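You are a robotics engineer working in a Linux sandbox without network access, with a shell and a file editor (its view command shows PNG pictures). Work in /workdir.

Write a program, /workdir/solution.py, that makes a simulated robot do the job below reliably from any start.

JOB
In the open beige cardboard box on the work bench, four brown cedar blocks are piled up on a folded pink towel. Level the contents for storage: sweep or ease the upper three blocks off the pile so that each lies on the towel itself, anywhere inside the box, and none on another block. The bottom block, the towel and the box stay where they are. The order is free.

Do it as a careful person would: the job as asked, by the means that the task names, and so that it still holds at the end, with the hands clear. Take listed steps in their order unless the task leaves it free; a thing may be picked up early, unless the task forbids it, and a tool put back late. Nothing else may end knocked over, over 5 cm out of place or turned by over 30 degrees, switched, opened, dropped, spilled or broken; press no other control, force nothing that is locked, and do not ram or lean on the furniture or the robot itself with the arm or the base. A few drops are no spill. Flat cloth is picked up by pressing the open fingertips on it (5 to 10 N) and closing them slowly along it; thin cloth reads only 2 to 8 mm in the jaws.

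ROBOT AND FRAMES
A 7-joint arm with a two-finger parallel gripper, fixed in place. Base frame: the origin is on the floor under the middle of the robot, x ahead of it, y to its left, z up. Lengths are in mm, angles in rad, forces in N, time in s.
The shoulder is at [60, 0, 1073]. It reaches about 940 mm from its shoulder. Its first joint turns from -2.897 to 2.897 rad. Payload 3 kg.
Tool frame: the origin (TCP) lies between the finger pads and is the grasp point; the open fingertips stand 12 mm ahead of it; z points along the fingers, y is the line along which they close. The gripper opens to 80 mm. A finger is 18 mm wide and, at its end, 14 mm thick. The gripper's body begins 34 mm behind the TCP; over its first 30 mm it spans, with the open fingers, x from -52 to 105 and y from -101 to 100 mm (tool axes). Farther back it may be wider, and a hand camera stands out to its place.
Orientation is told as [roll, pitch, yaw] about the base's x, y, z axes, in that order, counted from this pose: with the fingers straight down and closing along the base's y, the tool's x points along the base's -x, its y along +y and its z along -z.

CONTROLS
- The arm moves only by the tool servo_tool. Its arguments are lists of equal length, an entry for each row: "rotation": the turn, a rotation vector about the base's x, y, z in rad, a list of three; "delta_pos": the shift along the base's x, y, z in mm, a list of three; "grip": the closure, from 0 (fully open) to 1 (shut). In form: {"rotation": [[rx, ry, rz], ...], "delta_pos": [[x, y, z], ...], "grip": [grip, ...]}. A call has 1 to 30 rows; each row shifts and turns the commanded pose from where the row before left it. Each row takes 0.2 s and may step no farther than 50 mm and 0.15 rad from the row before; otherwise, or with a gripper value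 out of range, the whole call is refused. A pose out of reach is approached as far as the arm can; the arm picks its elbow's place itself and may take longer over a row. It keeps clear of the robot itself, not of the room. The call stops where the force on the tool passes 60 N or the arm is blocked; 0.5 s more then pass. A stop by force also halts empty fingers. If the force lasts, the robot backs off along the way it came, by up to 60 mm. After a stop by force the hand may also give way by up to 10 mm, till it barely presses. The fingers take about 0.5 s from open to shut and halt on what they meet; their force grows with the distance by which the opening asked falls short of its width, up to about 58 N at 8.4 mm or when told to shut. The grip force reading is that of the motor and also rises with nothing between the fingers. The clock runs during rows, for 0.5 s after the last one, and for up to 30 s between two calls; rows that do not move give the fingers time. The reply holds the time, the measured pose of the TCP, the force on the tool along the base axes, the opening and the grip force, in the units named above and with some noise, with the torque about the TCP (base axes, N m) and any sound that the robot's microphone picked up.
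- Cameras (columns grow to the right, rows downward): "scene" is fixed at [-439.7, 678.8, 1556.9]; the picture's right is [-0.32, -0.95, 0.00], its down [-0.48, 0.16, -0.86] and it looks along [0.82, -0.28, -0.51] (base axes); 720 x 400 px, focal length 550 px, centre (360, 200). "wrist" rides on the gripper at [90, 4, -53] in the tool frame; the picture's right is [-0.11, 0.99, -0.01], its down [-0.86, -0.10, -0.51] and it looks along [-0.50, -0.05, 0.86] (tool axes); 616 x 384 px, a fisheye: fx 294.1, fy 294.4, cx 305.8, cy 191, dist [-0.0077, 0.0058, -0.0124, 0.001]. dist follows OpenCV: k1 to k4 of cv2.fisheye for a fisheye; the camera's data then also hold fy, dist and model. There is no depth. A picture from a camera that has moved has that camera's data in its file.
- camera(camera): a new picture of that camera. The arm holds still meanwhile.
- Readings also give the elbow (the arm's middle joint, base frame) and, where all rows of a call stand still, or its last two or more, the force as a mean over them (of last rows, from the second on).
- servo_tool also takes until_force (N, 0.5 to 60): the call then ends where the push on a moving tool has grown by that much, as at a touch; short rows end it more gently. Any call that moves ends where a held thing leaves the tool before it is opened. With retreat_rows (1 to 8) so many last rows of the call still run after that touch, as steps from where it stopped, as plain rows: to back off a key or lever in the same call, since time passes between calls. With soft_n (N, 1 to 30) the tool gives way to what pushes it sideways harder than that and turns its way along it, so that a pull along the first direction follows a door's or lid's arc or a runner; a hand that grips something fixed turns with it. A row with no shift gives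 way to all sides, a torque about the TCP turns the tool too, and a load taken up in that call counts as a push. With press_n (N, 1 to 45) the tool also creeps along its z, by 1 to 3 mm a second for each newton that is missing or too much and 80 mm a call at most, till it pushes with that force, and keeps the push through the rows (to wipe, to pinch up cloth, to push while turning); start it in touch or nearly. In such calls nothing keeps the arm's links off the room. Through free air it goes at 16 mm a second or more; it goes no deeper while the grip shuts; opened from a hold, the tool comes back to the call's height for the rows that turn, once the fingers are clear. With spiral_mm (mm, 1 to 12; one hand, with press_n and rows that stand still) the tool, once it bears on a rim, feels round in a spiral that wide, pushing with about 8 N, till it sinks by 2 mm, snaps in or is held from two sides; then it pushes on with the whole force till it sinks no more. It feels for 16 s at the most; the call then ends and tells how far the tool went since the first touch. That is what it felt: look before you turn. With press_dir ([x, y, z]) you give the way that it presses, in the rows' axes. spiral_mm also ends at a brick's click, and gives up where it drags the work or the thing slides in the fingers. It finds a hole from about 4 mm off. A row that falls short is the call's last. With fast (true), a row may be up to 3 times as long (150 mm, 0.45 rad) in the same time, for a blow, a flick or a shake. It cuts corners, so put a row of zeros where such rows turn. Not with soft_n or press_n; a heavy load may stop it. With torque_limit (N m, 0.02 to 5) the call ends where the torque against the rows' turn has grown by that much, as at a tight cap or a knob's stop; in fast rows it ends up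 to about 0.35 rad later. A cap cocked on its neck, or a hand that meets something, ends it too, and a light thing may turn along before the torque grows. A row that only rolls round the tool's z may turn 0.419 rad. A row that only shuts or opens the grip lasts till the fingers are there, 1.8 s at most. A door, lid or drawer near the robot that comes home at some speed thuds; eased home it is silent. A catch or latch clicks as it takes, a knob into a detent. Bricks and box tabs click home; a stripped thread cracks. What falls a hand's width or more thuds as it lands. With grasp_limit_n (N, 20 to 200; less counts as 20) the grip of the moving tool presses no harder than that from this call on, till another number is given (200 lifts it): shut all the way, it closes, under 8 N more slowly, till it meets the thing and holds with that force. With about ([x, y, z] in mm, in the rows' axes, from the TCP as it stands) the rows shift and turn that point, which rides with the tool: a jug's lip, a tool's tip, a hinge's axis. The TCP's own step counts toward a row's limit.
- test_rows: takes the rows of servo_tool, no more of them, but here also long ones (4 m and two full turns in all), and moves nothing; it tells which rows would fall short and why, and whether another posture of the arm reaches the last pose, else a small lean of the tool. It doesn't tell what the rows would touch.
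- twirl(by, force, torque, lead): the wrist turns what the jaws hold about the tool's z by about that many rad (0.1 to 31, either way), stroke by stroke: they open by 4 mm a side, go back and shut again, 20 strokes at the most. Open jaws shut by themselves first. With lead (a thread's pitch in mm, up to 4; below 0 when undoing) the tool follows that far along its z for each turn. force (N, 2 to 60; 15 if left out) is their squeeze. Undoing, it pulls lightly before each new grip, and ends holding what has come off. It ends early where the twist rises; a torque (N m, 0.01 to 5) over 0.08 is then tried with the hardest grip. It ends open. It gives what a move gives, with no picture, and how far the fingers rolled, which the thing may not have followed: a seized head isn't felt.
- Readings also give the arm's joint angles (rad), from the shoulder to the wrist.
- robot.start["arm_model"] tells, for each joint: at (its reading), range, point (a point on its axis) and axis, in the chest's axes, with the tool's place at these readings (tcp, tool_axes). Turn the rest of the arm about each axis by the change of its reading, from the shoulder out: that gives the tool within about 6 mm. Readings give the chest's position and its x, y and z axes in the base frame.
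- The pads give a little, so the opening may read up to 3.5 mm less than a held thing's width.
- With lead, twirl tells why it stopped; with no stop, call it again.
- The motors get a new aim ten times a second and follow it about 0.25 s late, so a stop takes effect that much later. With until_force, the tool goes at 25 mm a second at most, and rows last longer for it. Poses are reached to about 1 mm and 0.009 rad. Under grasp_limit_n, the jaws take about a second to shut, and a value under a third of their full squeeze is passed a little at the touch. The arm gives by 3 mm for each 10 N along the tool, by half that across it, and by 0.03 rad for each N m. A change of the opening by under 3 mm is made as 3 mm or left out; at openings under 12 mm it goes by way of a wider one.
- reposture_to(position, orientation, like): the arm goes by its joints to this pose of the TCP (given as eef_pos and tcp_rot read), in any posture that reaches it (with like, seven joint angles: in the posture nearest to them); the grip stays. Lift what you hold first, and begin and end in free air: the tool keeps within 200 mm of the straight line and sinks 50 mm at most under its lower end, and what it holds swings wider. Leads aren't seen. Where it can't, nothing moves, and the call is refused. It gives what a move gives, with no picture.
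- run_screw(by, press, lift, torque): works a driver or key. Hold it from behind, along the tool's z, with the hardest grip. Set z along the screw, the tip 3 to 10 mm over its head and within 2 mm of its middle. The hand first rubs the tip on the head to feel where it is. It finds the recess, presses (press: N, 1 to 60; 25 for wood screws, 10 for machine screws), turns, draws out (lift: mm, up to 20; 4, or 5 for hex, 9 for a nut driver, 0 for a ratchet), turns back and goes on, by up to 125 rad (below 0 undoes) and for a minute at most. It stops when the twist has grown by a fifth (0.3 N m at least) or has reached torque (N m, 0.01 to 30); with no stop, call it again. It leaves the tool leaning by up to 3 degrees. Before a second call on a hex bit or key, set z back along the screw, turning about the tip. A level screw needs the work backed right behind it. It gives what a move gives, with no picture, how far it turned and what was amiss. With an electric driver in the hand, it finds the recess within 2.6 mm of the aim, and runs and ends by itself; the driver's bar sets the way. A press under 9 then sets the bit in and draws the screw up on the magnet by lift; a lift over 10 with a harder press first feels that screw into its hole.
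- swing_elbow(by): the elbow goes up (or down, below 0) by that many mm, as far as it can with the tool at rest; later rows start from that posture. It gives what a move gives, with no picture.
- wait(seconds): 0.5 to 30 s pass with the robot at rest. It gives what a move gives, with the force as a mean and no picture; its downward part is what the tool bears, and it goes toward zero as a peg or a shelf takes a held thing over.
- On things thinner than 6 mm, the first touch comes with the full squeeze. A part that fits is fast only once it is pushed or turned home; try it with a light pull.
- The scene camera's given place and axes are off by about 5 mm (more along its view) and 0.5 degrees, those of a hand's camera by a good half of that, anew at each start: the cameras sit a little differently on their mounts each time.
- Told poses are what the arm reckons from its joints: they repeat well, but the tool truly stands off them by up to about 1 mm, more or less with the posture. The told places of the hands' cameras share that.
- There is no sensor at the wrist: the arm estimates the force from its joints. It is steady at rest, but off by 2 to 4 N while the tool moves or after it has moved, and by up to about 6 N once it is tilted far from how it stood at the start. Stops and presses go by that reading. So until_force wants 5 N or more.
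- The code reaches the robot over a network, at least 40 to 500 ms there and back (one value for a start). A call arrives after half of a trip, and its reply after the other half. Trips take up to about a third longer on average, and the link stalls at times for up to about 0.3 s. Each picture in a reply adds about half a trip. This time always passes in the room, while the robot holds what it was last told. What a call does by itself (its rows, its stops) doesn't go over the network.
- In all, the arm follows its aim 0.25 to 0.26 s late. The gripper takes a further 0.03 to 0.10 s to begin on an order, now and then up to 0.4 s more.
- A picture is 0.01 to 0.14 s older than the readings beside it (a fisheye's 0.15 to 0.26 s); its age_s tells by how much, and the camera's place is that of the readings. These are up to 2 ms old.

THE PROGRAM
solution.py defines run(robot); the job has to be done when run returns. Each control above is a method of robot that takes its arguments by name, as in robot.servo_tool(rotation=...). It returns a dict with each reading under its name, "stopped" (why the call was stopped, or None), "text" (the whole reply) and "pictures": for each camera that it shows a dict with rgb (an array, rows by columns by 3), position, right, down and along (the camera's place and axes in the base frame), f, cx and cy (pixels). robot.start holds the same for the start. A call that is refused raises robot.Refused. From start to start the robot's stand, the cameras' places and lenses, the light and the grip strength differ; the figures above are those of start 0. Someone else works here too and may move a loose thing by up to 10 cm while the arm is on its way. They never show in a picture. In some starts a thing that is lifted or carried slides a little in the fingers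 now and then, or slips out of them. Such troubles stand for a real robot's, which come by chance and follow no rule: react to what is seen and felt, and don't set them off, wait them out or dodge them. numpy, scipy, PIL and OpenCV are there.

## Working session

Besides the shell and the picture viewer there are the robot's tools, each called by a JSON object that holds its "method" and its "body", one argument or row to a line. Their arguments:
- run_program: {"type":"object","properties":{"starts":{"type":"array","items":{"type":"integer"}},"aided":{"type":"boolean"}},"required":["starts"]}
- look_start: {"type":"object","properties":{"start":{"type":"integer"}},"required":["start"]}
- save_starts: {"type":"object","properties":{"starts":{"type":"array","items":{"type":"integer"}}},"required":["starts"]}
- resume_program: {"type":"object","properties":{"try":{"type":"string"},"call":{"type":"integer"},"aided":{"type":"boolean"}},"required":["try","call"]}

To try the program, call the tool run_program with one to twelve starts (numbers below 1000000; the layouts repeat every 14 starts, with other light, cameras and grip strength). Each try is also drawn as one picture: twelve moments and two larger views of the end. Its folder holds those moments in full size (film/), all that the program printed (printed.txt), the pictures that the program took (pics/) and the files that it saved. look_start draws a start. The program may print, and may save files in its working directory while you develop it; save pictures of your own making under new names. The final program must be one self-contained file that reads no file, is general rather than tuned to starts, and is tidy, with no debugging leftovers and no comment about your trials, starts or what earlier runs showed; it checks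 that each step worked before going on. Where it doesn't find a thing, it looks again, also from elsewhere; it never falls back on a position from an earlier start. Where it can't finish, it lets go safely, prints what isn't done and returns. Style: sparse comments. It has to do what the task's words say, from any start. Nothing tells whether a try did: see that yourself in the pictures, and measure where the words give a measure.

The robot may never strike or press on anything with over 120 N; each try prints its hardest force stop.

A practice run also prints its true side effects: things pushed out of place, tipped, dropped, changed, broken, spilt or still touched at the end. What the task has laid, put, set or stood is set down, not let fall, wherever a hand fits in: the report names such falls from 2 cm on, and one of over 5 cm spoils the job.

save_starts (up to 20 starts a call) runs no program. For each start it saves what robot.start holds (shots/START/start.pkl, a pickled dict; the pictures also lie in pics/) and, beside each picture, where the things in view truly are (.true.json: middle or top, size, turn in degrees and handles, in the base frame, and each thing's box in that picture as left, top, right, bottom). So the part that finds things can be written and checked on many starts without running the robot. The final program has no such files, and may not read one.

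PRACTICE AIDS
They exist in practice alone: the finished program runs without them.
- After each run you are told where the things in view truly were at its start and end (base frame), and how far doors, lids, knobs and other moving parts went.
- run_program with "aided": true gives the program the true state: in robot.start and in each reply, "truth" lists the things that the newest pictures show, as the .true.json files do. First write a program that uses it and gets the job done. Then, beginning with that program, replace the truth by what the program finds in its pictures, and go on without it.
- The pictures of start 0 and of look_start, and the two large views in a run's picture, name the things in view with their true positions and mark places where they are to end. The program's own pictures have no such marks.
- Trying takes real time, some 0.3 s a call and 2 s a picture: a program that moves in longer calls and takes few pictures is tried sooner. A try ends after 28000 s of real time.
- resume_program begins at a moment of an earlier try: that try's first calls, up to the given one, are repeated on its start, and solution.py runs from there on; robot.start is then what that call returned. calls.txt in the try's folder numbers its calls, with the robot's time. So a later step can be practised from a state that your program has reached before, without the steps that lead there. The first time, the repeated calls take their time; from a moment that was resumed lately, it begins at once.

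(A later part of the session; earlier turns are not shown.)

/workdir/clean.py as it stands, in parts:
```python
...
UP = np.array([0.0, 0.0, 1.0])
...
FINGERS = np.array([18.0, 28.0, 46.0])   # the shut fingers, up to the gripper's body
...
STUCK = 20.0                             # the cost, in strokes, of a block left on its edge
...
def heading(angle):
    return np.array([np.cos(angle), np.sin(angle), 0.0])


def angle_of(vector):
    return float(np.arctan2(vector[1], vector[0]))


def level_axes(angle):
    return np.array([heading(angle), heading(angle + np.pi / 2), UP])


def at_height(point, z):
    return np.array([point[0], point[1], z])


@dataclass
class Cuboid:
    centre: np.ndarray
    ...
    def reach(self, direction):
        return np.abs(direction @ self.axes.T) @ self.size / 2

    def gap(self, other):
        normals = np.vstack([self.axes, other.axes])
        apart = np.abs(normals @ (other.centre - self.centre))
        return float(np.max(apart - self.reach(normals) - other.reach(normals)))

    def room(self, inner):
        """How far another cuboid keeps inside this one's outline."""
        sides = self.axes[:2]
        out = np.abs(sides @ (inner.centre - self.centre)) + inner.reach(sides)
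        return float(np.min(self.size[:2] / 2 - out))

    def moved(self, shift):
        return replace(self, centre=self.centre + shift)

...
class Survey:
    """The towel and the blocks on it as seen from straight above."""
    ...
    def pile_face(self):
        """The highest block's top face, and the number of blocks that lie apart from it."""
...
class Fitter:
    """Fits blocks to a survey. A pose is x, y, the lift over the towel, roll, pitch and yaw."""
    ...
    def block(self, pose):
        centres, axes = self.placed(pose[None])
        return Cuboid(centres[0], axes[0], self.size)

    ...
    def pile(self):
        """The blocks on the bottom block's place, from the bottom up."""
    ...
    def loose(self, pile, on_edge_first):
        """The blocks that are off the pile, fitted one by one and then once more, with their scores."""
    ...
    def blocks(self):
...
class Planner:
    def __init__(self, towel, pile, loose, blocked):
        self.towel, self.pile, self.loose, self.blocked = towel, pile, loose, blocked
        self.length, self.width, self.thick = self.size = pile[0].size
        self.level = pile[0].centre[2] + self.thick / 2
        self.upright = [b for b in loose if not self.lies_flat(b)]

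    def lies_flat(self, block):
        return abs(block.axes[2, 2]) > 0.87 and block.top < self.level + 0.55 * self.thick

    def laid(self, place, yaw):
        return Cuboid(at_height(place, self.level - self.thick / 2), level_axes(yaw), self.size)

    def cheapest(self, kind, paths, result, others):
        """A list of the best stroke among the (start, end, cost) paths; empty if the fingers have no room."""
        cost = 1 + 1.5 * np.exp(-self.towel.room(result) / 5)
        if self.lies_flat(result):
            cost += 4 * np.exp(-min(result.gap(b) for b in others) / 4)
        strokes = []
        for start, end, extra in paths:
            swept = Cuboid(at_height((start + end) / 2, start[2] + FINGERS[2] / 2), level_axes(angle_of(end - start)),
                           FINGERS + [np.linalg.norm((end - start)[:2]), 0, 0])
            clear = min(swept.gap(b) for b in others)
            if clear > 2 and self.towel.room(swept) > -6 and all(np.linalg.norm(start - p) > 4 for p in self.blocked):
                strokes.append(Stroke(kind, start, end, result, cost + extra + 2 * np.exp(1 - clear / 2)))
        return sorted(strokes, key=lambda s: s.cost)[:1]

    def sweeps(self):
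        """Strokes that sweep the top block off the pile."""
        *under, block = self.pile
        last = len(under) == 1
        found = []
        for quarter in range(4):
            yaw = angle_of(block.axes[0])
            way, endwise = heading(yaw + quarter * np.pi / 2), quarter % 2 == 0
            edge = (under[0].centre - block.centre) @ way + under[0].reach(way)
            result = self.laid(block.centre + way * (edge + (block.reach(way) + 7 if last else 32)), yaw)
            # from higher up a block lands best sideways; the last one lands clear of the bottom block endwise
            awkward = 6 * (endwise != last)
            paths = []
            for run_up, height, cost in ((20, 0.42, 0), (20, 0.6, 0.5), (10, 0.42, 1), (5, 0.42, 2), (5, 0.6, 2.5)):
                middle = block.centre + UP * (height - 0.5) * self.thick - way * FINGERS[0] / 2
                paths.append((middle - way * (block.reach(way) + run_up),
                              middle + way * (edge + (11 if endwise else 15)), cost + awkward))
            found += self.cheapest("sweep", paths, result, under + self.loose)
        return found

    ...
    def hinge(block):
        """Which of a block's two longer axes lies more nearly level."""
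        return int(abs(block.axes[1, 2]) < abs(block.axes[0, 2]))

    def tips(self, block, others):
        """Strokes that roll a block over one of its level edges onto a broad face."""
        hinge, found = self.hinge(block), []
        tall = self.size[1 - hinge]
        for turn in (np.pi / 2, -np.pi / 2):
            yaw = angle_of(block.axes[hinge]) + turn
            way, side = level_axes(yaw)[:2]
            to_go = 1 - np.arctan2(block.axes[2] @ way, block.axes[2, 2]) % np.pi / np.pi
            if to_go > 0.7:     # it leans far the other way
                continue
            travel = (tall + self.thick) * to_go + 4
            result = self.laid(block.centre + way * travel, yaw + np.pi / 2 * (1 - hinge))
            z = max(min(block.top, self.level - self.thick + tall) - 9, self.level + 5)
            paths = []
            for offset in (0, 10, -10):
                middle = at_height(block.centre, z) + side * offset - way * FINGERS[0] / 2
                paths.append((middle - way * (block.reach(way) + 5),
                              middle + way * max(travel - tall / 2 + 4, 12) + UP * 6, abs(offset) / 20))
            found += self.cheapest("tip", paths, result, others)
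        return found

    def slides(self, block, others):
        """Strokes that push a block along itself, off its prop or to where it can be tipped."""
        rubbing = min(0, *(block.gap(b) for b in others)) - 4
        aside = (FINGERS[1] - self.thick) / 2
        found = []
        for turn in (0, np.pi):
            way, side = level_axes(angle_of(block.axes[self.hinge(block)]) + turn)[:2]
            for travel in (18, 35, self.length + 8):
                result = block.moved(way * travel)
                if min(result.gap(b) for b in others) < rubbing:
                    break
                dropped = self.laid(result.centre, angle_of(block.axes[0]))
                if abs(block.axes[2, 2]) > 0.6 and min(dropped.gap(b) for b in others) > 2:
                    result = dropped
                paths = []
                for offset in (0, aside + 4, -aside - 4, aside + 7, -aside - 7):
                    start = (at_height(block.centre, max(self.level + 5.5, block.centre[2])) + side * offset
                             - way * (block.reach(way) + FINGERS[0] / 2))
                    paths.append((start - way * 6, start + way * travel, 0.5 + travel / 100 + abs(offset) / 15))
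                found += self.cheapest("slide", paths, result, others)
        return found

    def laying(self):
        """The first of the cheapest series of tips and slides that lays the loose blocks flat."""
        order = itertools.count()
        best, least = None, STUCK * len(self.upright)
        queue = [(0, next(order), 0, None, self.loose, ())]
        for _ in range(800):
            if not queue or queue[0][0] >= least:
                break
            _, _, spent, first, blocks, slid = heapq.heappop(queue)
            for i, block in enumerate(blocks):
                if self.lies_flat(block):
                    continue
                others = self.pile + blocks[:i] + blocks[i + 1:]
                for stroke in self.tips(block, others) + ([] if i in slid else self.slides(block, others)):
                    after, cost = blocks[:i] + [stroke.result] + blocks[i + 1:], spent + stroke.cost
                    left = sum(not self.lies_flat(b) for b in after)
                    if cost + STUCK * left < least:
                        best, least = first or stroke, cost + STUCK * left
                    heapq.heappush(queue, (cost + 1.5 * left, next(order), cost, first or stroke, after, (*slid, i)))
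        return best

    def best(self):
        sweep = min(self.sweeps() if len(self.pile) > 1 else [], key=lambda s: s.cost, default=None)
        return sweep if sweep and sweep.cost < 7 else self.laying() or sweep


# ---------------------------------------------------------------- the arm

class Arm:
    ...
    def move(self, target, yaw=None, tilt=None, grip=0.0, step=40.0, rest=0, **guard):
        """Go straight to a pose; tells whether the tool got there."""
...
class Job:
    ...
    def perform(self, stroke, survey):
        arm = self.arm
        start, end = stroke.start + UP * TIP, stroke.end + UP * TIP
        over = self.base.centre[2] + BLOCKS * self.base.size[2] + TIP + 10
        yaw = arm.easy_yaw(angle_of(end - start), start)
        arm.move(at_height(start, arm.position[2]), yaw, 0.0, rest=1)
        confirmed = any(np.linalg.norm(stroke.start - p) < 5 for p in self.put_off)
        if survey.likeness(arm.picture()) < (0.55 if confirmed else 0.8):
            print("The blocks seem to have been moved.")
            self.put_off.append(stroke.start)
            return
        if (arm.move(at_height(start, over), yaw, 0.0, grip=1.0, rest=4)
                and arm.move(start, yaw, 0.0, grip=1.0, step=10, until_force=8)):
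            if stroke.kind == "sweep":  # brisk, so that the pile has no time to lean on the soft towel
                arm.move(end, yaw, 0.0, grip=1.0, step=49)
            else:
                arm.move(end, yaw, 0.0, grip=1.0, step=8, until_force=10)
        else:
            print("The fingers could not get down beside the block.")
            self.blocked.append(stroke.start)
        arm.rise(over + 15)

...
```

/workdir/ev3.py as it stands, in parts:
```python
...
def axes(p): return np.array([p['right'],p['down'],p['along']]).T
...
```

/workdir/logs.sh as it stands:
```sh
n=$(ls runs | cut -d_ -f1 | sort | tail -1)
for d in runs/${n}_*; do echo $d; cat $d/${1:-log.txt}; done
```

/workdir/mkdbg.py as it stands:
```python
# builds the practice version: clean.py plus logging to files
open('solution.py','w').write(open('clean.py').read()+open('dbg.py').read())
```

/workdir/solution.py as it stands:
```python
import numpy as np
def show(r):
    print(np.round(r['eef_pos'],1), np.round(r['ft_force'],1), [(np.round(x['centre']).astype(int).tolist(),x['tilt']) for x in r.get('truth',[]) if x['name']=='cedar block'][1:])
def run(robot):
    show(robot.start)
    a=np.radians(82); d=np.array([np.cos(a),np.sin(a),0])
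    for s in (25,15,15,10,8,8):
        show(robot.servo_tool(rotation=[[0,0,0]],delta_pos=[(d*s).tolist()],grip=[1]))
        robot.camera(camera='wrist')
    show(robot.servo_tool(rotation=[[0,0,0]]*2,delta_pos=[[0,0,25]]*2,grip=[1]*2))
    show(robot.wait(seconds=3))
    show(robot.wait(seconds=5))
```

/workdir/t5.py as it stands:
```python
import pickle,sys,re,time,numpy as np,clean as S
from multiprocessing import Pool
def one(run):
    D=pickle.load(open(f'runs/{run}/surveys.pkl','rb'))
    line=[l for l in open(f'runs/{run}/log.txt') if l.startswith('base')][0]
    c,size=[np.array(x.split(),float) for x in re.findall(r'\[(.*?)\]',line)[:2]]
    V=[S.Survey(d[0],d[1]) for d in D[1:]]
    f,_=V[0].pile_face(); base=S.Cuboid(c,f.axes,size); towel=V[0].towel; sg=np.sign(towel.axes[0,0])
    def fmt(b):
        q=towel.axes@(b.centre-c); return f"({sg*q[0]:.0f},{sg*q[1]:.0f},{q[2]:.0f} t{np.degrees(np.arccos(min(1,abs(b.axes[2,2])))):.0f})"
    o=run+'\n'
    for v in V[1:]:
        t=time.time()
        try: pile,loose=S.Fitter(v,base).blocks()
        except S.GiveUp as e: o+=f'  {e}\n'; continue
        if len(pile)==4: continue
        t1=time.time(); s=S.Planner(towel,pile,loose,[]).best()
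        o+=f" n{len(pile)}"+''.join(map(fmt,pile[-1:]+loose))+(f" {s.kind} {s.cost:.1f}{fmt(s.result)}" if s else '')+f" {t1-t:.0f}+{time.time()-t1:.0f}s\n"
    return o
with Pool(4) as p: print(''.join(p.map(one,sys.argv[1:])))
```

```bash
cd /workdir && cat exp_head.py | head -80; for r in 002 003 004 005 006 007 008 009; do d=$(ls -d runs/${r}_* | head -1); echo "== $d"; sed -n '/^def run/,$p' $d/solution.py | head -24; done
```

```text
def setup(robot):
    g=globals()
    a=Arm(robot); log=open('log.txt','w')
    B=blocks(robot.start); top=B[-1]; L,W,H=top['size']; c=np.array(top['centre'])
    yaw=np.radians(top['yaw']+90); u=np.array([np.cos(yaw),np.sin(yaw),0]); v=np.array([-u[1],u[0],0]); Z=np.array([0,0,1.])
    ztop=top['foot_top_z'][1]; c[2]=0
    R=rot_of([0,0,yaw])
    a.go([*a.p[:2],max(a.p[2],ztop+120)])
    r=a.go(c+Z*(ztop+100),R)
    r=robot.camera(camera='wrist'); B=blocks(r); top=B[-1]
    if np.linalg.norm(c[:2]-top['centre'][:2])>3: print('MOVED',c,top)
    c=np.array(top['centre']);c[2]=0
    H=(B[-1]['centre'][2]-B[0]['centre'][2])/3; z0=ztop-4*H
    print('size',L,W,H,file=log)
    def show(tag):
        r=a.last
        p=np.array(r['eef_pos'])-c
        s=f"{tag} tcp {p@u:.1f} {p@v:.1f} tip{p[2]-12-z0:.1f} |"
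        for b in [x for x in r['truth'] if x['name']=='cedar block']:
            q=np.array(b['centre'])-c
            s+=f" ({q@u:.0f},{q@v:.0f},{q[2]-z0:.0f} t{b['tilt']} y{b['yaw']-top['yaw']:.0f})"
        for l in r['text'].split('\n'):
            if 'sound' in l or 'hear' in l: s+=' '+l
        print(s,file=log,flush=True)
    g.update(locals())
== runs/002_start0
def run(robot):
    a=Arm(robot)
    print(robot.start['truth'])
    B=blocks(robot.start); top=B[-1]; L,W,H=top['size']; c=np.array(top['centre'])
    yaw=np.radians(top['yaw']+90); u=np.array([np.cos(yaw),np.sin(yaw),0]); v=np.array([-u[1],u[0],0]); Z=np.array([0,0,1.])
    ztop=top['foot_top_z'][1]; H=(B[-1]['centre'][2]-B[-3]['centre'][2])/2
    c[2]=0
    R=rot_of([0,0,yaw])
    a.go([*a.p[:2],max(a.p[2],ztop+120)])
    r=a.go(c+Z*(ztop+100),R); print(r['text'],r.keys(),r['pictures'].keys())
    robot.camera(camera='wrist')
    for k,d in enumerate((u,-u,v)):
        half=(W if k<2 else L)/2; f=9 if k<2 else 14
        z=ztop-H*(k+1)+5+12
        s=c-d*(half+f+8)
        a.go(s+Z*(ztop+30),grip=1.0)
        r=a.go(s+Z*z,step=15);print(r['eef_pos'],s+Z*z)
        robot.camera(camera='wrist')
        r=a.go(c+d*(half-f+6)+Z*z,step=5);print(r['text'])
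        robot.camera(camera='scene')
        a.go(c+Z*(ztop+80),grip=0)
        r=robot.camera(camera='wrist')
        for b in blocks(r):
            q=np.array(b['centre'])-c
== runs/003_start4
def run(robot):
    a=Arm(robot); log=open('log.txt','w')
    B=blocks(robot.start); top=B[-1]; L,W,H=top['size']; c=np.array(top['centre'])
    yaw=np.radians(top['yaw']+90); u=np.array([np.cos(yaw),np.sin(yaw),0]); v=np.array([-u[1],u[0],0]); Z=np.array([0,0,1.])
    ztop=top['foot_top_z'][1]; H=(B[-1]['centre'][2]-B[-3]['centre'][2])/2
    c[2]=0; z0=ztop-4*H
    def show(tag,r):
        p=np.array(r['eef_pos'])-c
        s=f"{tag} tcp {p@u:.0f} {p@v:.0f} tip{p[2]-12-z0:.0f} |"
        for b in [x for x in r['truth'] if x['name']=='cedar block']:
            q=np.array(b['centre'])-c
            s+=f" ({q@u:.0f},{q@v:.0f},{q[2]-z0:.0f} t{b['tilt']} y{b['yaw']-top['yaw']:.0f})"
        print(s,file=log,flush=True)
    R=rot_of([0,0,yaw])
    a.go([*a.p[:2],max(a.p[2],ztop+120)])
    r=a.go(c+Z*(ztop+100),R)
    robot.camera(camera='wrist')
    for k,d in enumerate((u,-u,v)):
        half=(W if k<2 else L)/2; f=9 if k<2 else 14
        z=ztop-H*(k+1)+5+12
        s=c-d*(half+f+8)
        a.go(s+Z*(ztop+30),grip=1.0)
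        r=a.go(s+Z*z,step=15)
        for x in np.arange(4,2*half+15,4):
== runs/004_start1
def run(robot):
    setup(robot)
    for k,d in enumerate((u,-u,v)):
        half=(W if k<2 else L)/2; f=9 if k<2 else 14
        z=ztop-H*(k+1)+H*0.42+12
        s=c-d*(half+f+20)
        a.go(s+Z*(ztop+30),grip=1.0)
        r=a.go(s+Z*z,step=15); show('pre')
        r=a.go(c+d*(half-f+15)+Z*z,step=45); show(k)
        a.go(np.array(r['eef_pos'])+Z*40)
== runs/005_start18
def run(robot):
    setup(robot)
    print(os.getcwd(), os.path.exists('/workdir/lib0.py'))
    slope=0.25
    for k,d in enumerate((u,-u)):
        half=W/2; f=9
        z=ztop-H*(k+1)+H*0.42+12
        s=c-d*(half+f+20)
        a.go(s+Z*(ztop+30),grip=1.0)
        r=a.go(s+Z*(z-20*slope),step=15); show('pre')
        r=a.go(c+d*(half-f+15)+Z*(z+slope*(W+15)),step=45); show(k)
        if k==0:a.go(np.array(r['eef_pos'])+Z*20)
== runs/006_start4
def run(robot):
    var=int(os.path.basename(os.getcwd())[:3])-6
    setup(robot)
    print('variant',var,file=log)
    for k,d in enumerate((u,-u)):
        half=W/2; f=9
        z=ztop-H*(k+1)+H*0.35+12
        if var<2:
            s=c-d*(half+f+45)
            a.go(s+Z*(ztop+30),grip=1.0)
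            r=a.go(s+Z*z,step=15); show('pre')
            r=a.go(c+d*(half-f+18)+Z*z,step=(50,100)[var],fast=var==1); show(k)
        else:
            ang=np.radians(35); dd=Rot.from_rotvec(Z*ang).apply(d); Rr=rot_of([0,0,yaw+ang])
            s=c-dd*(32+f+20)
            a.go(s+Z*(ztop+30),Rr,grip=1.0)
            r=a.go(s+Z*z,step=15); show('pre')
            r=a.go(c+dd*(half-f+15)+Z*z,step=45); show(k)
        if k==0:a.go(np.array(r['eef_pos'])+Z*20)
== runs/007_start4
def run(robot):
    var=int(os.path.basename(os.getcwd())[:3])-6
    setup(robot)
    print('variant',var,file=log)
    for k,d in enumerate((u,-u)):
        half=W/2; f=9
        z=ztop-H*(k+1)+H*0.35+12
        if var<2:
            s=c-d*(half+f+45)
            a.go(s+Z*(ztop+30),grip=1.0)
            r=a.go(s+Z*z,step=15); show('pre')
            r=a.go(c+d*(half-f+18)+Z*z,step=(50,100)[var],fast=var==1); show(k)
        else:
            ang=np.radians(35); dd=Rot.from_rotvec(Z*ang).apply(d); Rr=rot_of([0,0,yaw+ang])
            s=c-dd*(32+f+20)
            a.go(s+Z*(ztop+30),Rr,grip=1.0)
            r=a.go(s+Z*z,step=15); show('pre')
            r=a.go(c+dd*(half-f+15)+Z*z,step=45); show(k)
        if k==0:a.go(np.array(r['eef_pos'])+Z*20)
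== runs/008_start4
def run(robot):
    var=int(os.path.basename(os.getcwd())[:3])-6
    setup(robot)
    print('variant',var,file=log)
    for k,d in enumerate((u,-u)):
        half=W/2; f=9
        z=ztop-H*(k+1)+H*0.35+12
        if var<2:
            s=c-d*(half+f+45)
            a.go(s+Z*(ztop+30),grip=1.0)
            r=a.go(s+Z*z,step=15); show('pre')
            r=a.go(c+d*(half-f+18)+Z*z,step=(50,100)[var],fast=var==1); show(k)
        else:
            ang=np.radians(35); dd=Rot.from_rotvec(Z*ang).apply(d); Rr=rot_of([0,0,yaw+ang])
            s=c-dd*(32+f+20)
            a.go(s+Z*(ztop+30),Rr,grip=1.0)
            r=a.go(s+Z*z,step=15); show('pre')
            r=a.go(c+dd*(half-f+15)+Z*z,step=45); show(k)
        if k==0:a.go(np.array(r['eef_pos'])+Z*20)
== runs/009_start10
def run(robot):
    a=Arm(robot); log=open('log.txt','w'); data=[]
    w=robot.start['pictures']['wrist']
    Cm=a.R.T@np.array([w['right'],w['down'],w['along']]).T; Cm=Rot.from_matrix(Cm).as_matrix(); cp=a.R.T@(np.array(w['position'])-a.p)
    B=blocks(robot.start); top=B[-1]; L,W,H=top['size']; c=np.array(top['centre'])
    yaw=np.radians(top['yaw']+90); u=np.array([np.cos(yaw),np.sin(yaw),0]); v=np.array([-u[1],u[0],0])
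    ztop=top['foot_top_z'][1]; c[2]=0; z0=ztop-4*H
    def shot(tag,cam,y,tilt=0.52):
        R=rot_of([0,tilt,y])
        a.go(cam-R@cp,R,grip=0)
        e=np.linalg.norm(cam-R@cp-a.last['eef_pos'])
        if e>3: print('short',tag,e,file=log)
        robot.wait(seconds=0.5)
        r=robot.camera(camera='wrist'); data.append((tag,r['pictures']['wrist'],r['truth']))
        return r
    def show(tag):
        r=a.last
        p=np.array(r['eef_pos'])-c
        s=f"{tag} tcp {p@u:.1f} {p@v:.1f} tip{p[2]-12-z0:.1f} j7 {r['joint angles'][6]} |"
        for b in [x for x in r['truth'] if x['name']=='cedar block']:
            q=np.array(b['centre'])-c
            s+=f" ({q@u:.0f},{q@v:.0f},{q[2]-z0:.0f} t{b['tilt']} y{b['yaw']-top['yaw']:.0f})"
        print(s,file=log,flush=True)
    a.go([*a.p[:2],1230])
```

```bash
cd /workdir && cp clean.py clean_v3.py && cat runs/005_start18/printed.txt; python3 - <<'E'
s=open('clean.py').read()
def rep(a,b):
    global s
    assert s.count(a)==1,a
    s=s.replace(a,b)
rep('''            awkward = 6 * (endwise != last)
            paths = []
            for run_up, height, cost in ((20, 0.42, 0), (20, 0.6, 0.5), (10, 0.42, 1), (5, 0.42, 2), (5, 0.6, 2.5)):
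''','''            awkward = 6 * (endwise != last)
            low, paths = 0.42 if last else 0.52, []
            for run_up, height, cost in ((20, low, 0), (20, 0.65, 0.5), (10, low, 1), (5, low, 2), (5, 0.65, 2.5)):
''')
rep('''            if to_go > 0.7:     # it leans far the other way
''','''            if to_go > 0.8:     # so shallow a slope slides rather than rolls
''')
rep('''            z = max(min(block.top, self.level - self.thick + tall) - 9, self.level + 5)
            paths = []
            for offset in (0, 10, -10):
                middle = at_height(block.centre, z) + side * offset - way * FINGERS[0] / 2
                paths.append((middle - way * (block.reach(way) + 5),
                              middle + way * max(travel - tall / 2 + 4, 12) + UP * 6, abs(offset) / 20))
''','''            low = max(min(block.top, self.level - self.thick + tall) - 9, self.level + 5)
            paths = []
            for offset, z, cost in ((0, low, 0), (10, low, 0.5), (-10, low, 0.5), (0, max(low, block.top - 3), 1)):
                middle = at_height(block.centre, z) + side * offset - way * FINGERS[0] / 2
                end = middle + way * max(travel - tall / 2 + 4, 12)
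                paths.append((middle - way * (block.reach(way) + 5), at_height(end, max(z, low + 6)), cost))
''')
rep('''        """Strokes that push a block along itself, off its prop or to where it can be tipped."""''',
'''        """Strokes that push a block as it stands, off its prop or to where it can be tipped."""''')
rep('''        for turn in (0, np.pi):
            way, side = level_axes(angle_of(block.axes[self.hinge(block)]) + turn)[:2]
''','''        for quarter in range(0, 4, 1 if abs(block.axes[2, 2]) > 0.77 else 2):
            way, side = level_axes(angle_of(block.axes[self.hinge(block)]) + quarter * np.pi / 2)[:2]
''')
rep('''        return sweep if sweep and sweep.cost < 7 else self.laying() or sweep
''','''        # the bottom block gives way to one that leans on it, once no other weighs it down
        leaning = len(self.pile) == 2 and any(abs(b.axes[2, 2]) > 0.3 and b.gap(self.pile[1]) < 3 for b in self.upright)
        return sweep if sweep and sweep.cost < 7 and not leaning else self.laying() or sweep
''')
rep('''                arm.move(end, yaw, 0.0, grip=1.0, step=49)
            else:
                arm.move(end, yaw, 0.0, grip=1.0, step=8, until_force=10)
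''','''                arm.move(end, yaw, 0.0, grip=1.0, step=49)
            else:
                arm.move(end, yaw, 0.0, grip=1.0, step=8, until_force=10)
''')
open('clean.py','w').write(s)
E
python3 t5.py 019_start211
```

```text
/workdir/runs/005_start18 True
019_start211
 n3(-1,1,31 t2)(-52,7,8 t83) sweep 1.6(50,1,0 t0) 1+0s
 n2(2,-0,16 t4)(36,-2,11 t52)(-53,7,8 t84) tip 3.1(-84,9,0 t0) 2+0s
 n1(11,-0,4 t15)(-4,56,-0 t4)(36,-2,11 t51)(-53,9,9 t85) tip 1.4(-84,10,4 t0) 3+0s
 n1(10,-1,3 t15)(-83,9,-0 t6)(-4,57,-1 t2)(37,-3,10 t49) tip 2.0(78,-3,3 t0) 3+0s
 n1(9,4,0 t3)(33,55,-2 t4)(-84,11,-1 t4)(-4,58,-2 t6) 3+0s
```

```bash
cd /workdir && python3 - <<'E'
s=open('clean.py').read()
def rep(a,b):
    global s
    assert s.count(a)==1,a
    s=s.replace(a,b)
rep('''            low = max(min(block.top, self.level - self.thick + tall) - 9, self.level + 5)
            paths = []
            for offset, z, cost in ((0, low, 0), (10, low, 0.5), (-10, low, 0.5), (0, max(low, block.top - 3), 1)):
                middle = at_height(block.centre, z) + side * offset - way * FINGERS[0] / 2
                end = middle + way * max(travel - tall / 2 + 4, 12)
                paths.append((middle - way * (block.reach(way) + 5), at_height(end, max(z, low + 6)), cost))
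''','''            z = max(min(block.top, self.level - self.thick + tall) - 9, self.level + 5)
            paths = []
            for offset in (0, 10, -10):
                middle = at_height(block.centre, z) + side * offset - way * FINGERS[0] / 2
                paths.append((middle - way * (block.reach(way) + 5),
                              middle + way * max(travel - tall / 2 + 4, 12) + UP * 6, abs(offset) / 20))
''')
rep('''                if abs(block.axes[2, 2]) > 0.6 and min(dropped.gap(b) for b in others) > 2:
''','''                if self.propped(block) and min(dropped.gap(b) for b in others) > 2:
''')
rep('''    def laid(self, place, yaw):''','''    def propped(self, block):
        """Whether a block that is not flat would fall flat without its support."""
        return abs(block.axes[2, 2]) > self.thick / np.hypot(self.thick, self.width)

    def laid(self, place, yaw):''')
rep('''any(abs(b.axes[2, 2]) > 0.3 and b.gap(self.pile[1]) < 3 for b in self.upright)''','''any(self.propped(b) and b.gap(self.pile[1]) < 4 for b in self.upright)''')
open('clean.py','w').write(s)
d=open('dbg.py').read()
d+='''
_ji=Job.__init__
def _j(job,robot):
    _ji(job,robot)
    if robot.start['t']>0:
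        t,b,job.arm.camera_error=_pk.load(open('/workdir/inject.pkl','rb')); job.towel=Cuboid(*t); job.base=Cuboid(*b)
        job.arm.yaw%=2*np.pi
Job.__init__=_j
'''
open('dbg.py','w').write(d)
open('inject.py','w').write('''import pickle,sys,re,numpy as np,clean as S
run=sys.argv[1]
D=pickle.load(open(f'runs/{run}/surveys.pkl','rb'))
line=[l for l in open(f'runs/{run}/log.txt') if l.startswith('base')][0]
c,size,err=[np.array(x.split(),float) for x in re.findall(r'\\[(.*?)\\]',line)[:3]]
v=S.Survey(*D[1]); f,_=v.pile_face(); t=v.towel
pickle.dump(((t.centre,t.axes,t.size),(c,f.axes,size),err),open('inject.pkl','wb'))
''')
E
python3 t5.py 019_start211; python3 inject.py 019_start211; python3 mkdbg.py
```

```text
019_start211
 n3(-1,1,31 t2)(-52,7,8 t83) sweep 1.6(50,1,0 t0) 1+0s
 n2(2,-0,16 t4)(36,-2,11 t52)(-53,7,8 t84) tip 3.1(-84,9,0 t0) 2+0s
 n1(11,-0,4 t15)(-4,56,-0 t4)(36,-2,11 t51)(-53,9,9 t85) tip 1.4(-84,10,4 t0) 3+0s
 n1(10,-1,3 t15)(-83,9,-0 t6)(-4,57,-1 t2)(37,-3,10 t49) tip 2.0(78,-3,3 t0) 3+0s
 n1(9,4,0 t3)(33,55,-2 t4)(-84,11,-1 t4)(-4,58,-2 t6) 4+0s
```

{"method": "resume_program", "body": {
  "try": "018_start211",
  "call": 56,
  "aided": true
}}

```text
start 211: the program ran to its end; ended at 203 s after 91 calls; force stops 0; side effects: none; picture: runs/024_start211/film.png
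truly, at the start (base frame, mm): cedar block middle [446.0, 440.0, 846.0], turned -98.0 degrees; folded hand towel middle [447.0, 440.0, 765.0]; cedar block middle [447.0, 440.0, 830.0], turned -98.0 degrees; cedar block middle [447.0, 440.0, 814.0], turned -98.0 degrees; cedar block middle [447.0, 440.0, 798.0], turned -98.0 degrees; keepsake box middle [447.0, 440.0, 790.0], turned -98.0 degrees
truly, at the end (base frame, mm): cedar block middle [370.0, 483.0, 799.0], turned -91.0 degrees; folded hand towel middle [447.0, 440.0, 765.0]; cedar block middle [490.0, 398.0, 799.0], turned -99.0 degrees; cedar block middle [461.0, 498.0, 798.0], turned -95.0 degrees; cedar block middle [452.0, 437.0, 799.0], turned -98.0 degrees; keepsake box middle [447.0, 440.0, 790.0], turned -98.0 degrees; spare bobbin middle [402.0, 628.0, 743.0], turned -26.0 degrees; spare bobbin middle [346.0, 631.0, 743.0], turned -59.0 degrees; thread spool middle [351.0, 706.0, 763.0], turned -49.0 degrees; thread spool middle [450.0, 707.0, 763.0], turned 17.0 degrees; sewing machine start key middle [609.0, 724.0, 908.0], slid to -0.0 (shut 0.0, open 2.0); handkerchief middle [236.0, 641.0, 738.0], its own corners [[160.0, 574.0, 738.0], [303.0, 565.0, 738.0], [313.0, 708.0, 738.0], [170.0, 717.0, 738.0]], 100% lying open; presser foot lever middle [568.0, 757.0, 916.0], turned to 48.0 degrees (shut 0.0, open 50.0); sewing machine needle bar middle [615.0, 743.0, 890.0], slid to 0.0 (shut 0.0, open 23.0); thread spool middle [327.0, 751.0, 763.0], turned -17.0 degrees; sewing machine presser bar middle [618.0, 764.0, 849.0], slid to 11.5 (shut 0.0, open 12.0)
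truly, parts that move: presser foot lever turns from 0 (shut) to 50 (open) degrees: 48 at the start, 48 to 48 on the way, 48 at the end; sewing machine start key slides from 0 (shut) to 2 (open) mm: -0 at the start, -0 to -0 on the way, -0 at the end; sewing machine needle bar slides from 0 (shut) to 23 (open) mm: 0 at the start, 0 to 0 on the way, 0 at the end; sewing machine presser bar slides from 0 (shut) to 12 (open) mm: 11.5 at the start, 11.5 to 11.5 on the way, 11.5 at the end; sewing machine presser foot slides from 0 (shut) to 5 (open) mm: -0 at the start, -0 to -0 on the way, -0 at the end
1 block(s) still on the pile, 2 off it but not flat: slide
1 block(s) still on the pile, 2 off it but not flat: tip
1 block(s) still on the pile, 1 off it but not flat: slide
1 block(s) still on the pile, 1 off it but not flat: slide
1 block(s) still on the pile, 0 off it but not flat: sweep
Done: all four blocks lie flat on the towel.
```

```bash
cd /workdir && bash logs.sh
```

```text
runs/024_start211
 n2 (2,0,16 t2)(38,0,10 t55)(-51,1,9 t83) T (-49,-0,13 t89)(37,-1,13 t49)(2,-1,18 t0)(1,-1,2 t0)
   slide 86deg c1.9 -> (-53,36,9 t83) n2 (1,1,16 t3)(-52,39,9 t87)(36,-1,11 t49) T (-51,36,12 t89)(37,-1,13 t48)(2,0,18 t0)(1,-0,2 t0)
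   tip 178deg c1.9 -> (-83,36,0 t0) n2 (6,-1,16 t2)(-84,33,2 t2)(38,-1,10 t55) T (-81,31,3 t179)(37,-1,13 t48)(2,-1,18 t0)(1,-1,2 t0)
   slide -96deg c2.6 -> (39,-36,10 t55) n2 (4,-3,16 t2)(-84,33,1 t3)(40,-37,7 t35) T (-82,31,3 t178)(39,-37,10 t28)(3,-4,18 t1)(5,-4,2 t1)
   slide -11deg c2.9 -> (58,-38,0 t0) n2 (5,-3,13 t8)(-85,32,-1 t4)(53,-38,1 t3) T (-82,31,3 t178)(49,-37,3 t1)(4,-4,18 t1)(5,-4,2 t1)
   sweep 79deg c4.6 -> (8,59,0 t0) n1 (5,-3,1 t2)(-84,32,1 t1)(50,-37,1 t3)(7,62,-1 t3) T (-81,31,3 t178)(49,-37,3 t0)(7,58,2 t3)(6,-3,3 t0)
```

```bash
cd /workdir && cat > t10.py <<'E'
import pickle,sys,numpy as np,clean as S
t,b,_=pickle.load(open('inject.pkl','rb')); towel=S.Cuboid(*t); base=S.Cuboid(*b); c=base.centre; sg=np.sign(towel.axes[0,0])
D=pickle.load(open(f'runs/{sys.argv[1]}/surveys.pkl','rb'))
v=S.Survey(*D[int(sys.argv[2])]); pile,loose=S.Fitter(v,base).blocks()
def fmt(b):
    q=towel.axes@(b.centre-c); return f"({sg*q[0]:.0f},{sg*q[1]:.0f},{q[2]:.0f} t{np.degrees(np.arccos(min(1,abs(b.axes[2,2])))):.0f})"
P=S.Planner(towel,pile,loose,[])
print(towel.size,[fmt(b) for b in pile])
for i,b in enumerate(loose):
    o=pile+loose[:i]+loose[i+1:]
    print(fmt(b),[round(b.gap(x),1) for x in o])
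    for s in P.tips(b,o)+P.slides(b,o): print('   ',s.kind,round(s.cost,1),fmt(s.result),round(towel.room(s.result),1))
E
python3 t10.py 024_start211 0
```

```text
[215.05450439 161.09249878   0.        ] ['(-0,-0,0 t0)', '(2,0,16 t2)']
(38,0,10 t55) [9.0, -1.2, 60.9]
    tip 225.5 (18,-0,0 t0) 52.2
    slide 2.3 (38,18,10 t55) 38.6
    slide 2.5 (37,35,10 t55) 21.6
    slide 5.6 (36,59,0 t0) -1.9
    slide 2.4 (39,-18,10 t55) 34.7
    slide 2.6 (39,-35,10 t55) 17.7
    slide 8.1 (40,-58,0 t0) -5.8
(-51,1,9 t83) [22.9, 22.3, 60.9]
    tip 166.7 (-23,3,0 t0) 52.9
    slide 1.7 (-52,19,9 t83) 37.0
    slide 1.9 (-53,36,9 t83) 20.1
    slide 5.1 (-55,60,9 t83) -3.5
    slide 1.7 (-50,-17,9 t83) 35.5
    slide 1.9 (-48,-34,9 t83) 18.6
    slide 6.1 (-47,-57,9 t83) -5.0
```

```bash
cd /workdir && head -5 t6.py t7.py t8.py | cut -c1-160; for f in runs/01[0145]_*/log.txt; do echo "$f $(grep base $f | sed 's/.*\] \[\(.*\)\] err.*towel \[\([0-9. ]*\)0.\]/\1 | \2/' | cut -c1-40)"; grep sweep $f | sed 's/.* T /   /' | head -2; done
```

```text
==> t6.py <==
import pickle,sys,re,time,numpy as np,clean as S
run=sys.argv[1]
D=pickle.load(open(f'runs/{run}/surveys.pkl','rb')); print(len(D))
line=[l for l in open(f'runs/{run}/log.txt') if l.startswith('base')][0]
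c,size=[np.array(x.split(),float) for x in re.findall(r'\[(.*?)\]',line)[:2]]

==> t7.py <==
import pickle,sys,json,numpy as np,clean as S,cv2
from scipy import ndimage as ndi
raw={}
sm=S.smooth_costs
def keep(c,*a): raw['c']=c; return sm(c,*a)

==> t8.py <==
import pickle,os,numpy as np,clean as S
from types import SimpleNamespace as NS
R=[]
for s in sorted(map(int,os.listdir('shots'))):
    st=pickle.load(open(f'shots/{s}/start.pkl','rb')); a=S.Arm(NS(start=st)); p=st['pictures']['wrist']
runs/010_start2/log.txt 45.5 32.4 16.1 | 216. 161.   
   (-45,-2,10 t88)(-1,-0,34 t1)(-0,-0,18 t1)(1,0,2 t1)
   (-45,-2,11 t89)(52,1,11 t89)(4,0,18 t0)(1,0,2 t0)
runs/010_start4/log.txt 50.5 35.4 20.8 | 236. 179.   
   (-79,-1,6 t88)(-56,-2,6 t90)(0,0,20 t1)(-1,0,-2 t1)
   (-79,-1,6 t88)(-56,-1,6 t90)(1,57,-2 t2)(0,1,-2 t1)
runs/010_start9/log.txt 50.5 35.6 18.4 | 218. 163.   
   (-72,2,13 t88)(-44,3,12 t90)(0,0,21 t1)(0,0,3 t1)
   (-71,2,12 t88)(-44,3,12 t90)(-3,59,3 t4)(0,0,4 t1)
runs/011_start0/log.txt 52.3 37.  18.3 | 232. 175.   
   (-80,-2,5 t87)(-56,0,5 t91)(-1,0,16 t1)(-1,0,-4 t1)
   sweep 79deg m7 -> (-0,61,0 t0)
runs/011_start1/log.txt 50.9 35.2 16.1 | 215. 162.   
   (-51,2,13 t88)(-1,0,34 t1)(-0,1,18 t1)(-0,-0,2 t1)
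   (-51,2,13 t89)(51,2,13 t89)(8,1,18 t1)(-0,1,2 t1)
runs/011_start3/log.txt 52.4 37.  19.2 | 231. 174.   
   (-51,-2,10 t88)(-5,-0,39 t1)(-0,-0,20 t1)(-0,-0,0 t1)
   (-51,-2,10 t88)(62,1,10 t89)(1,-0,20 t1)(1,-0,1 t1)
runs/011_start5/log.txt 45.2 32.1 17.3 | 216. 161.   
   (-60,-2,7 t88)(-42,-1,7 t90)(-2,1,17 t1)(-1,0,0 t1)
   (-60,-2,7 t89)(-42,-0,7 t90)(-4,51,0 t1)(-0,1,0 t1)
runs/011_start6/log.txt 53.6 37.3 19.  | 240. 182.   
   (-54,-1,11 t88)(-13,-1,38 t3)(-1,0,19 t3)(-0,0,-0 t3)
   (-54,-1,11 t88)(36,-40,2 t2)(-0,1,20 t1)(-0,0,1 t1)
runs/011_start7/log.txt 56.4 39.6 21.2 | 235. 178.   
   (-84,1,10 t87)(-59,-1,9 t91)(1,1,22 t1)(1,1,0 t1)
   (-84,1,9 t87)(-59,-1,9 t92)(1,64,0 t2)(1,1,1 t1)
runs/011_start8/log.txt 49.  34.4 19.1 | 229. 172.   
   (-46,-8,7 t87)(-2,-1,38 t1)(-0,-0,18 t1)(-0,-0,-2 t1)
   (-46,-8,7 t88)(53,-13,7 t88)(-0,-0,18 t0)(-0,-0,-1 t0)
runs/014_start0/log.txt 51.9 36.8 20.6 | 239. 181.   
runs/014_start10/log.txt 45.  31.4 15.2 | 211. 157.   
runs/014_start11/log.txt 49.1 34.6 18.9 | 230. 174.   
runs/014_start5/log.txt 45.  32.  17.3 | 214. 161.   
runs/014_start6/log.txt 53.2 37.2 19.4 | 240. 182.   
runs/014_start7/log.txt 56.2 39.7 21.7 | 237. 179.   
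runs/015_start0/log.txt 52.3 37.1 20.  | 237. 180.   
   (-81,-1,11 t87)(-55,-1,11 t91)(1,-0,22 t1)(-0,-1,2 t1)
   (-81,-1,11 t87)(-55,-1,11 t91)(2,61,2 t2)(-1,0,3 t1)
runs/015_start5/log.txt 45.6 32.2 17.2 | 214. 161.   
   (-46,0,8 t88)(-11,0,35 t2)(-1,0,18 t2)(0,-0,-0 t2)
   (-46,0,8 t89)(48,2,9 t89)(4,-0,18 t0)(0,-0,1 t0)
runs/015_start6/log.txt 53.6 37.5 19.4 | 241. 182.   
   (-77,1,13 t88)(-36,3,12 t88)(-1,0,22 t2)(-1,0,3 t2)
   (-77,1,13 t88)(-36,3,12 t89)(-1,62,3 t1)(-0,1,3 t2)
runs/015_start7/log.txt 56.  39.8 21.9 | 236. 179.   
   (-52,-2,12 t87)(-1,0,45 t1)(-0,0,23 t1)(-0,0,1 t1)
   (-53,-2,12 t88)(60,-1,12 t89)(9,0,24 t1)(-0,0,2 t1)
```

```bash
cd /workdir && python3 - <<'E'
s=open('clean.py').read()
a=s.index('    def laying(self):'); b=s.index('# ---------------------------------------------------------------- the arm')
s=s[:a]+'''    def laying(self, chosen):
        """The first of the cheapest series of tips and slides that lays the chosen blocks flat."""
        fixed = self.pile + [b for b in self.loose if b not in chosen]
        order = itertools.count()
        best, least = None, STUCK * len(chosen)
        queue = [(0, next(order), 0, None, chosen, ())]
        for _ in range(800):
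            if not queue or queue[0][0] >= least:
                break
            _, _, spent, first, blocks, slid = heapq.heappop(queue)
            for i, block in enumerate(blocks):
                if self.lies_flat(block):
                    continue
                others = fixed + blocks[:i] + blocks[i + 1:]
                for stroke in self.tips(block, others) + ([] if i in slid else self.slides(block, others)):
                    after, cost = blocks[:i] + [stroke.result] + blocks[i + 1:], spent + stroke.cost
                    left = sum(not self.lies_flat(b) for b in after)
                    if cost + STUCK * left < least:
                        best, least = first or stroke, cost + STUCK * left
                    heapq.heappush(queue, (cost + 1.5 * left, next(order), cost, first or stroke, after, (*slid, i)))
        return best

    def best(self):
        # the bottom block creeps under one that leans on it, once no other weighs it down
        leaning = [b for b in self.upright if self.propped(b) and min(b.gap(p) for p in self.pile) < 4]
        if len(self.pile) == 2 and (stroke := self.laying(leaning)):
            return stroke
        sweep = min(self.sweeps() if len(self.pile) > 1 else [], key=lambda s: s.cost, default=None)
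        return sweep if sweep and sweep.cost < 7 else self.laying(self.upright) or sweep


'''+s[b:]
s=s.replace('''@dataclass
class Cuboid:''','''@dataclass(eq=False)
class Cuboid:''')
open('clean.py','w').write(s)
E
cat > mc.py <<'E'
import sys,time,numpy as np,clean as S
from scipy.spatial.transform import Rotation as Rot
from multiprocessing import Pool
SZ=[(45.5,32.4,16.1,216,161),(50.5,35.4,20.8,236,179),(50.7,35.9,17.5,213,161),(52.3,37,20,237,180),(50.6,36,16.1,215,161),(52.8,36.8,19.1,229,173),(45.5,31.7,17.2,213,160),(53.2,38,18.8,238,180),(56,39.8,21.9,236,178),(49,34.4,19.1,229,172),(45,31.3,15,209,156),(48.7,34,17.3,210,157)]
def fmt(b): return "(%.0f,%.0f,%.0f t%.0f)"%(*b.centre,np.degrees(np.arccos(min(1,abs(b.axes[2,2])))))
def one(seed):
    r=np.random.default_rng(seed); L,W,T,A,B=SZ[seed%len(SZ)]; size=np.array([L,W,T])
    towel=S.Cuboid(np.array([0,0,1.]),np.eye(3),np.array([A,B,0.]))
    def blk(x,y,roll,yaw,lift=0):
        ax=Rot.from_euler('xyz',[roll,0,yaw]).as_matrix().T; b=S.Cuboid(np.array([x,y,0.]),ax,size); return b.moved(S.UP*(b.reach(S.UP)+lift))
    def noisy(b): return S.Cuboid(b.centre+r.normal(0,1.0,3),b.axes@Rot.from_rotvec(r.normal(0,1,3)*[.03,.05,.015]).as_matrix(),size)
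    pile=[blk(0,0,0,np.pi/2,T*i) for i in range(4)]; loose=[]; log=f'{seed} {SZ[seed%len(SZ)]}\n'; worst=0; tm=0
    for n in range(17):
        seen=[noisy(b) for b in loose]; P=S.Planner(towel,pile[:-1]+[noisy(pile[-1])],seen,[])
        if len(pile)==1 and not P.upright: return n,worst,tm,log
        t=time.process_time(); s=P.best(); tm=max(tm,time.process_time()-t)
        log+=f' n{len(pile)}'+''.join(map(fmt,pile[-1:]+loose))+(f' {s.kind} {s.cost:.1f} {fmt(s.result)}\n' if s else ' STUCK\n')
        if not s: return -1,worst,tm,log
        worst=max(worst,s.cost); way=S.heading(S.angle_of(s.end-s.start))
        if s.kind=='sweep':
            pile.pop(); sg=np.sign(way[0])
            if len(pile)==1 or abs(way[1])>.5: loose.append(s.result.moved(np.r_[r.normal(0,2,2),0])); continue
            k=r.random(); y=r.normal(0,3); yaw=np.pi/2+r.normal(0,.04)
            if k<.35:
                pile.pop(); u=r.uniform(W/2+T/2+8,2.9*T); u2=min(u+T+1+r.exponential(7),4.2*T)
                loose+=[blk(sg*u,y,np.pi/2,yaw),blk(sg*u2,y,np.pi/2,yaw)]
            elif k<.45 and len(pile)==2 and W>2*T:
                th=.87; loose.append(blk(sg*(W/2+W/2*np.cos(th)+T/2*np.sin(th)),y,sg*th,np.pi/2))
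            else:
                u=r.uniform(2.4*T,3.3*T); loose.append(blk(sg*u,y,np.pi/2,yaw)); pile[-1]=pile[-1].moved(way*r.uniform(0,min(13,u-W/2-T/2)))
        else:
            i=min((i for i,b in enumerate(seen) if not P.lies_flat(b) and (b.centre-s.start)@way>0),key=lambda i:np.linalg.norm((seen[i].centre-way*(seen[i].reach(way)+14)-s.start)[:2]))
            loose[i]=s.result.moved(np.r_[r.normal(0,1.5,2),0]) if P.lies_flat(s.result) else loose[i].moved(s.result.centre-seen[i].centre+np.r_[r.normal(0,1,2),0])
    return -2,worst,tm,log
if __name__=='__main__':
    with Pool(4) as p: R=p.map(one,range(int(sys.argv[1])),5)
    n=np.array([x[0] for x in R]); print(dict(zip(*map(np.ndarray.tolist,np.unique(n,return_counts=True)))),'cost>8',sum(x[1]>8 for x in R),'time',max(x[2] for x in R))
    for x in [x for x in R if x[0]<0][:int(sys.argv[2])]: print(x[3])
E
nproc; time python3 mc.py 400 6
```

```text
2
{-1: 2, 5: 252, 6: 116, 7: 29, 8: 1} cost>8 0 time 2.088708142
44 (56, 39.8, 21.9, 236, 178)
 n4(0,0,77 t0) sweep 1.2 (-52,1,11 t0)
 n2(0,0,33 t0)(-54,-3,20 t90)(-89,-3,20 t90) sweep 4.5 (2,64,11 t0)
 n1(0,0,11 t0)(-54,-3,20 t90)(-89,-3,20 t90)(2,63,11 t0) slide 1.9 (-54,32,19 t84)
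 n1(0,0,11 t0)(-54,32,20 t90)(-89,-3,20 t90)(2,63,11 t0) slide 2.0 (-92,-36,20 t89)
 n1(0,0,11 t0)(-54,32,20 t90)(-90,-37,20 t90)(2,63,11 t0) tip 1.8 (-89,30,11 t0)
 n1(0,0,11 t0)(-92,27,11 t0)(-90,-37,20 t90)(2,63,11 t0) STUCK

284 (56, 39.8, 21.9, 236, 178)
 n4(0,0,77 t0) sweep 1.2 (-52,-0,11 t0)
 n3(-11,0,55 t0)(-59,2,20 t90) sweep 1.2 (52,-0,11 t0)
 n1(0,0,11 t0)(-59,2,20 t90)(56,4,20 t90)(92,4,20 t90) tip 1.7 (-92,-2,11 t0)
 n1(0,0,11 t0)(-90,-5,11 t0)(56,4,20 t90)(92,4,20 t90) slide 3.0 (58,-58,21 t87)
 n1(0,0,11 t0)(-90,-5,11 t0)(58,-58,20 t90)(92,4,20 t90) tip 2.8 (95,-58,11 t0)
 n1(0,0,11 t0)(-90,-5,11 t0)(94,-56,11 t0)(92,4,20 t90) STUCK

real	1m11.326s
user	2m17.147s
sys	0m0.128s
```

```bash
cd /workdir && python3 - <<'E'
import json,glob
for s in range(0,14):
    for f in glob.glob(f'shots/{s}/pics/*scene*.true.json'):
        t=json.load(open(f)); t=t if isinstance(t,list) else t.get('things',t)
        print(s,[(x['name'][:8],x['size']) for x in t if x['name'] in('keepsake box','folded hand towel')])
E
```

```text
Traceback (most recent call last):
  File "<stdin>", line 5, in <module>
KeyError: 'size'
```

```bash
cd /workdir && python3 - <<'E'
import json,glob
for s in (0,1,7,10):
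    for f in glob.glob(f'shots/{s}/pics/*scene*.true.json'):
        t=json.load(open(f)); t=t if isinstance(t,list) else t.get('things',t)
        print(s,[x for x in t if x['name'] in('keepsake box','folded hand towel')])
E
```

```text
0 [{'name': 'folded hand towel', 'centre': [474.0, 496.0, 871.0], 'corners': [[615.0, 563.0, 889.0], [363.0, 606.0, 889.0], [332.0, 430.0, 889.0], [585.0, 386.0, 889.0]], 'top_z': 901.0, 'box': [258, 224, 347, 273]}]
1 [{'name': 'folded hand towel', 'centre': [447.0, 440.0, 765.0], 'corners': [[571.0, 505.0, 782.0], [344.0, 535.0, 782.0], [323.0, 376.0, 782.0], [550.0, 346.0, 782.0]], 'top_z': 792.0, 'box': [188, 207, 338, 313]}, {'name': 'keepsake box', 'centre': [447.0, 440.0, 790.0], 'size': [182.0, 268.0, 105.0], 'yaw': -98.0, 'tilt': 0, 'foot_top_z': [738.0, 843.0], 'box': [154, 154, 376, 377]}]
7 [{'name': 'folded hand towel', 'centre': [500.0, 445.0, 909.0], 'corners': [[618.0, 343.0, 928.0], [636.0, 520.0, 927.0], [383.0, 546.0, 928.0], [365.0, 369.0, 927.0]], 'top_z': 939.0, 'box': [357, 213, 461, 277]}, {'name': 'keepsake box', 'centre': [500.0, 445.0, 938.0], 'size': [202.0, 298.0, 117.0], 'yaw': -96.0, 'tilt': 0, 'foot_top_z': [879.0, 996.0], 'box': [340, 173, 489, 326]}]
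10 [{'name': 'folded hand towel', 'centre': [432.0, 537.0, 711.0], 'corners': [[556.0, 480.0, 727.0], [529.0, 633.0, 727.0], [309.0, 595.0, 727.0], [336.0, 441.0, 727.0]], 'top_z': 737.0, 'box': [333, 213, 459, 323]}, {'name': 'keepsake box', 'centre': [432.0, 537.0, 736.0], 'size': [178.0, 262.0, 103.0], 'yaw': -80.0, 'tilt': 0, 'foot_top_z': [685.0, 787.0], 'box': [320, 165, 483, 372]}]
```

```bash
cd /workdir && python3 - <<'E'
s=open('clean.py').read()
def rep(a,b):
    global s
    assert s.count(a)==1,a
    s=s.replace(a,b)
rep('''        self.level = pile[0].centre[2] + self.thick / 2
''','''        self.walls = replace(towel, size=towel.size + [32, 12, 0])   # the towel's folded ends round off
        self.level = pile[0].centre[2] + self.thick / 2
''')
rep("self.towel.room(swept) > -6 and","self.walls.room(swept) > 0 and")
open('clean.py','w').write(s)
E
time python3 mc.py 1200 6
```

```text
{5: 756, 6: 354, 7: 87, 8: 3} cost>8 1 time 2.080111603000006
real	3m7.205s
user	6m10.162s
sys	0m0.278s
```

```bash
cd /workdir && python3 mkdbg.py
```

```text
(no output)
```

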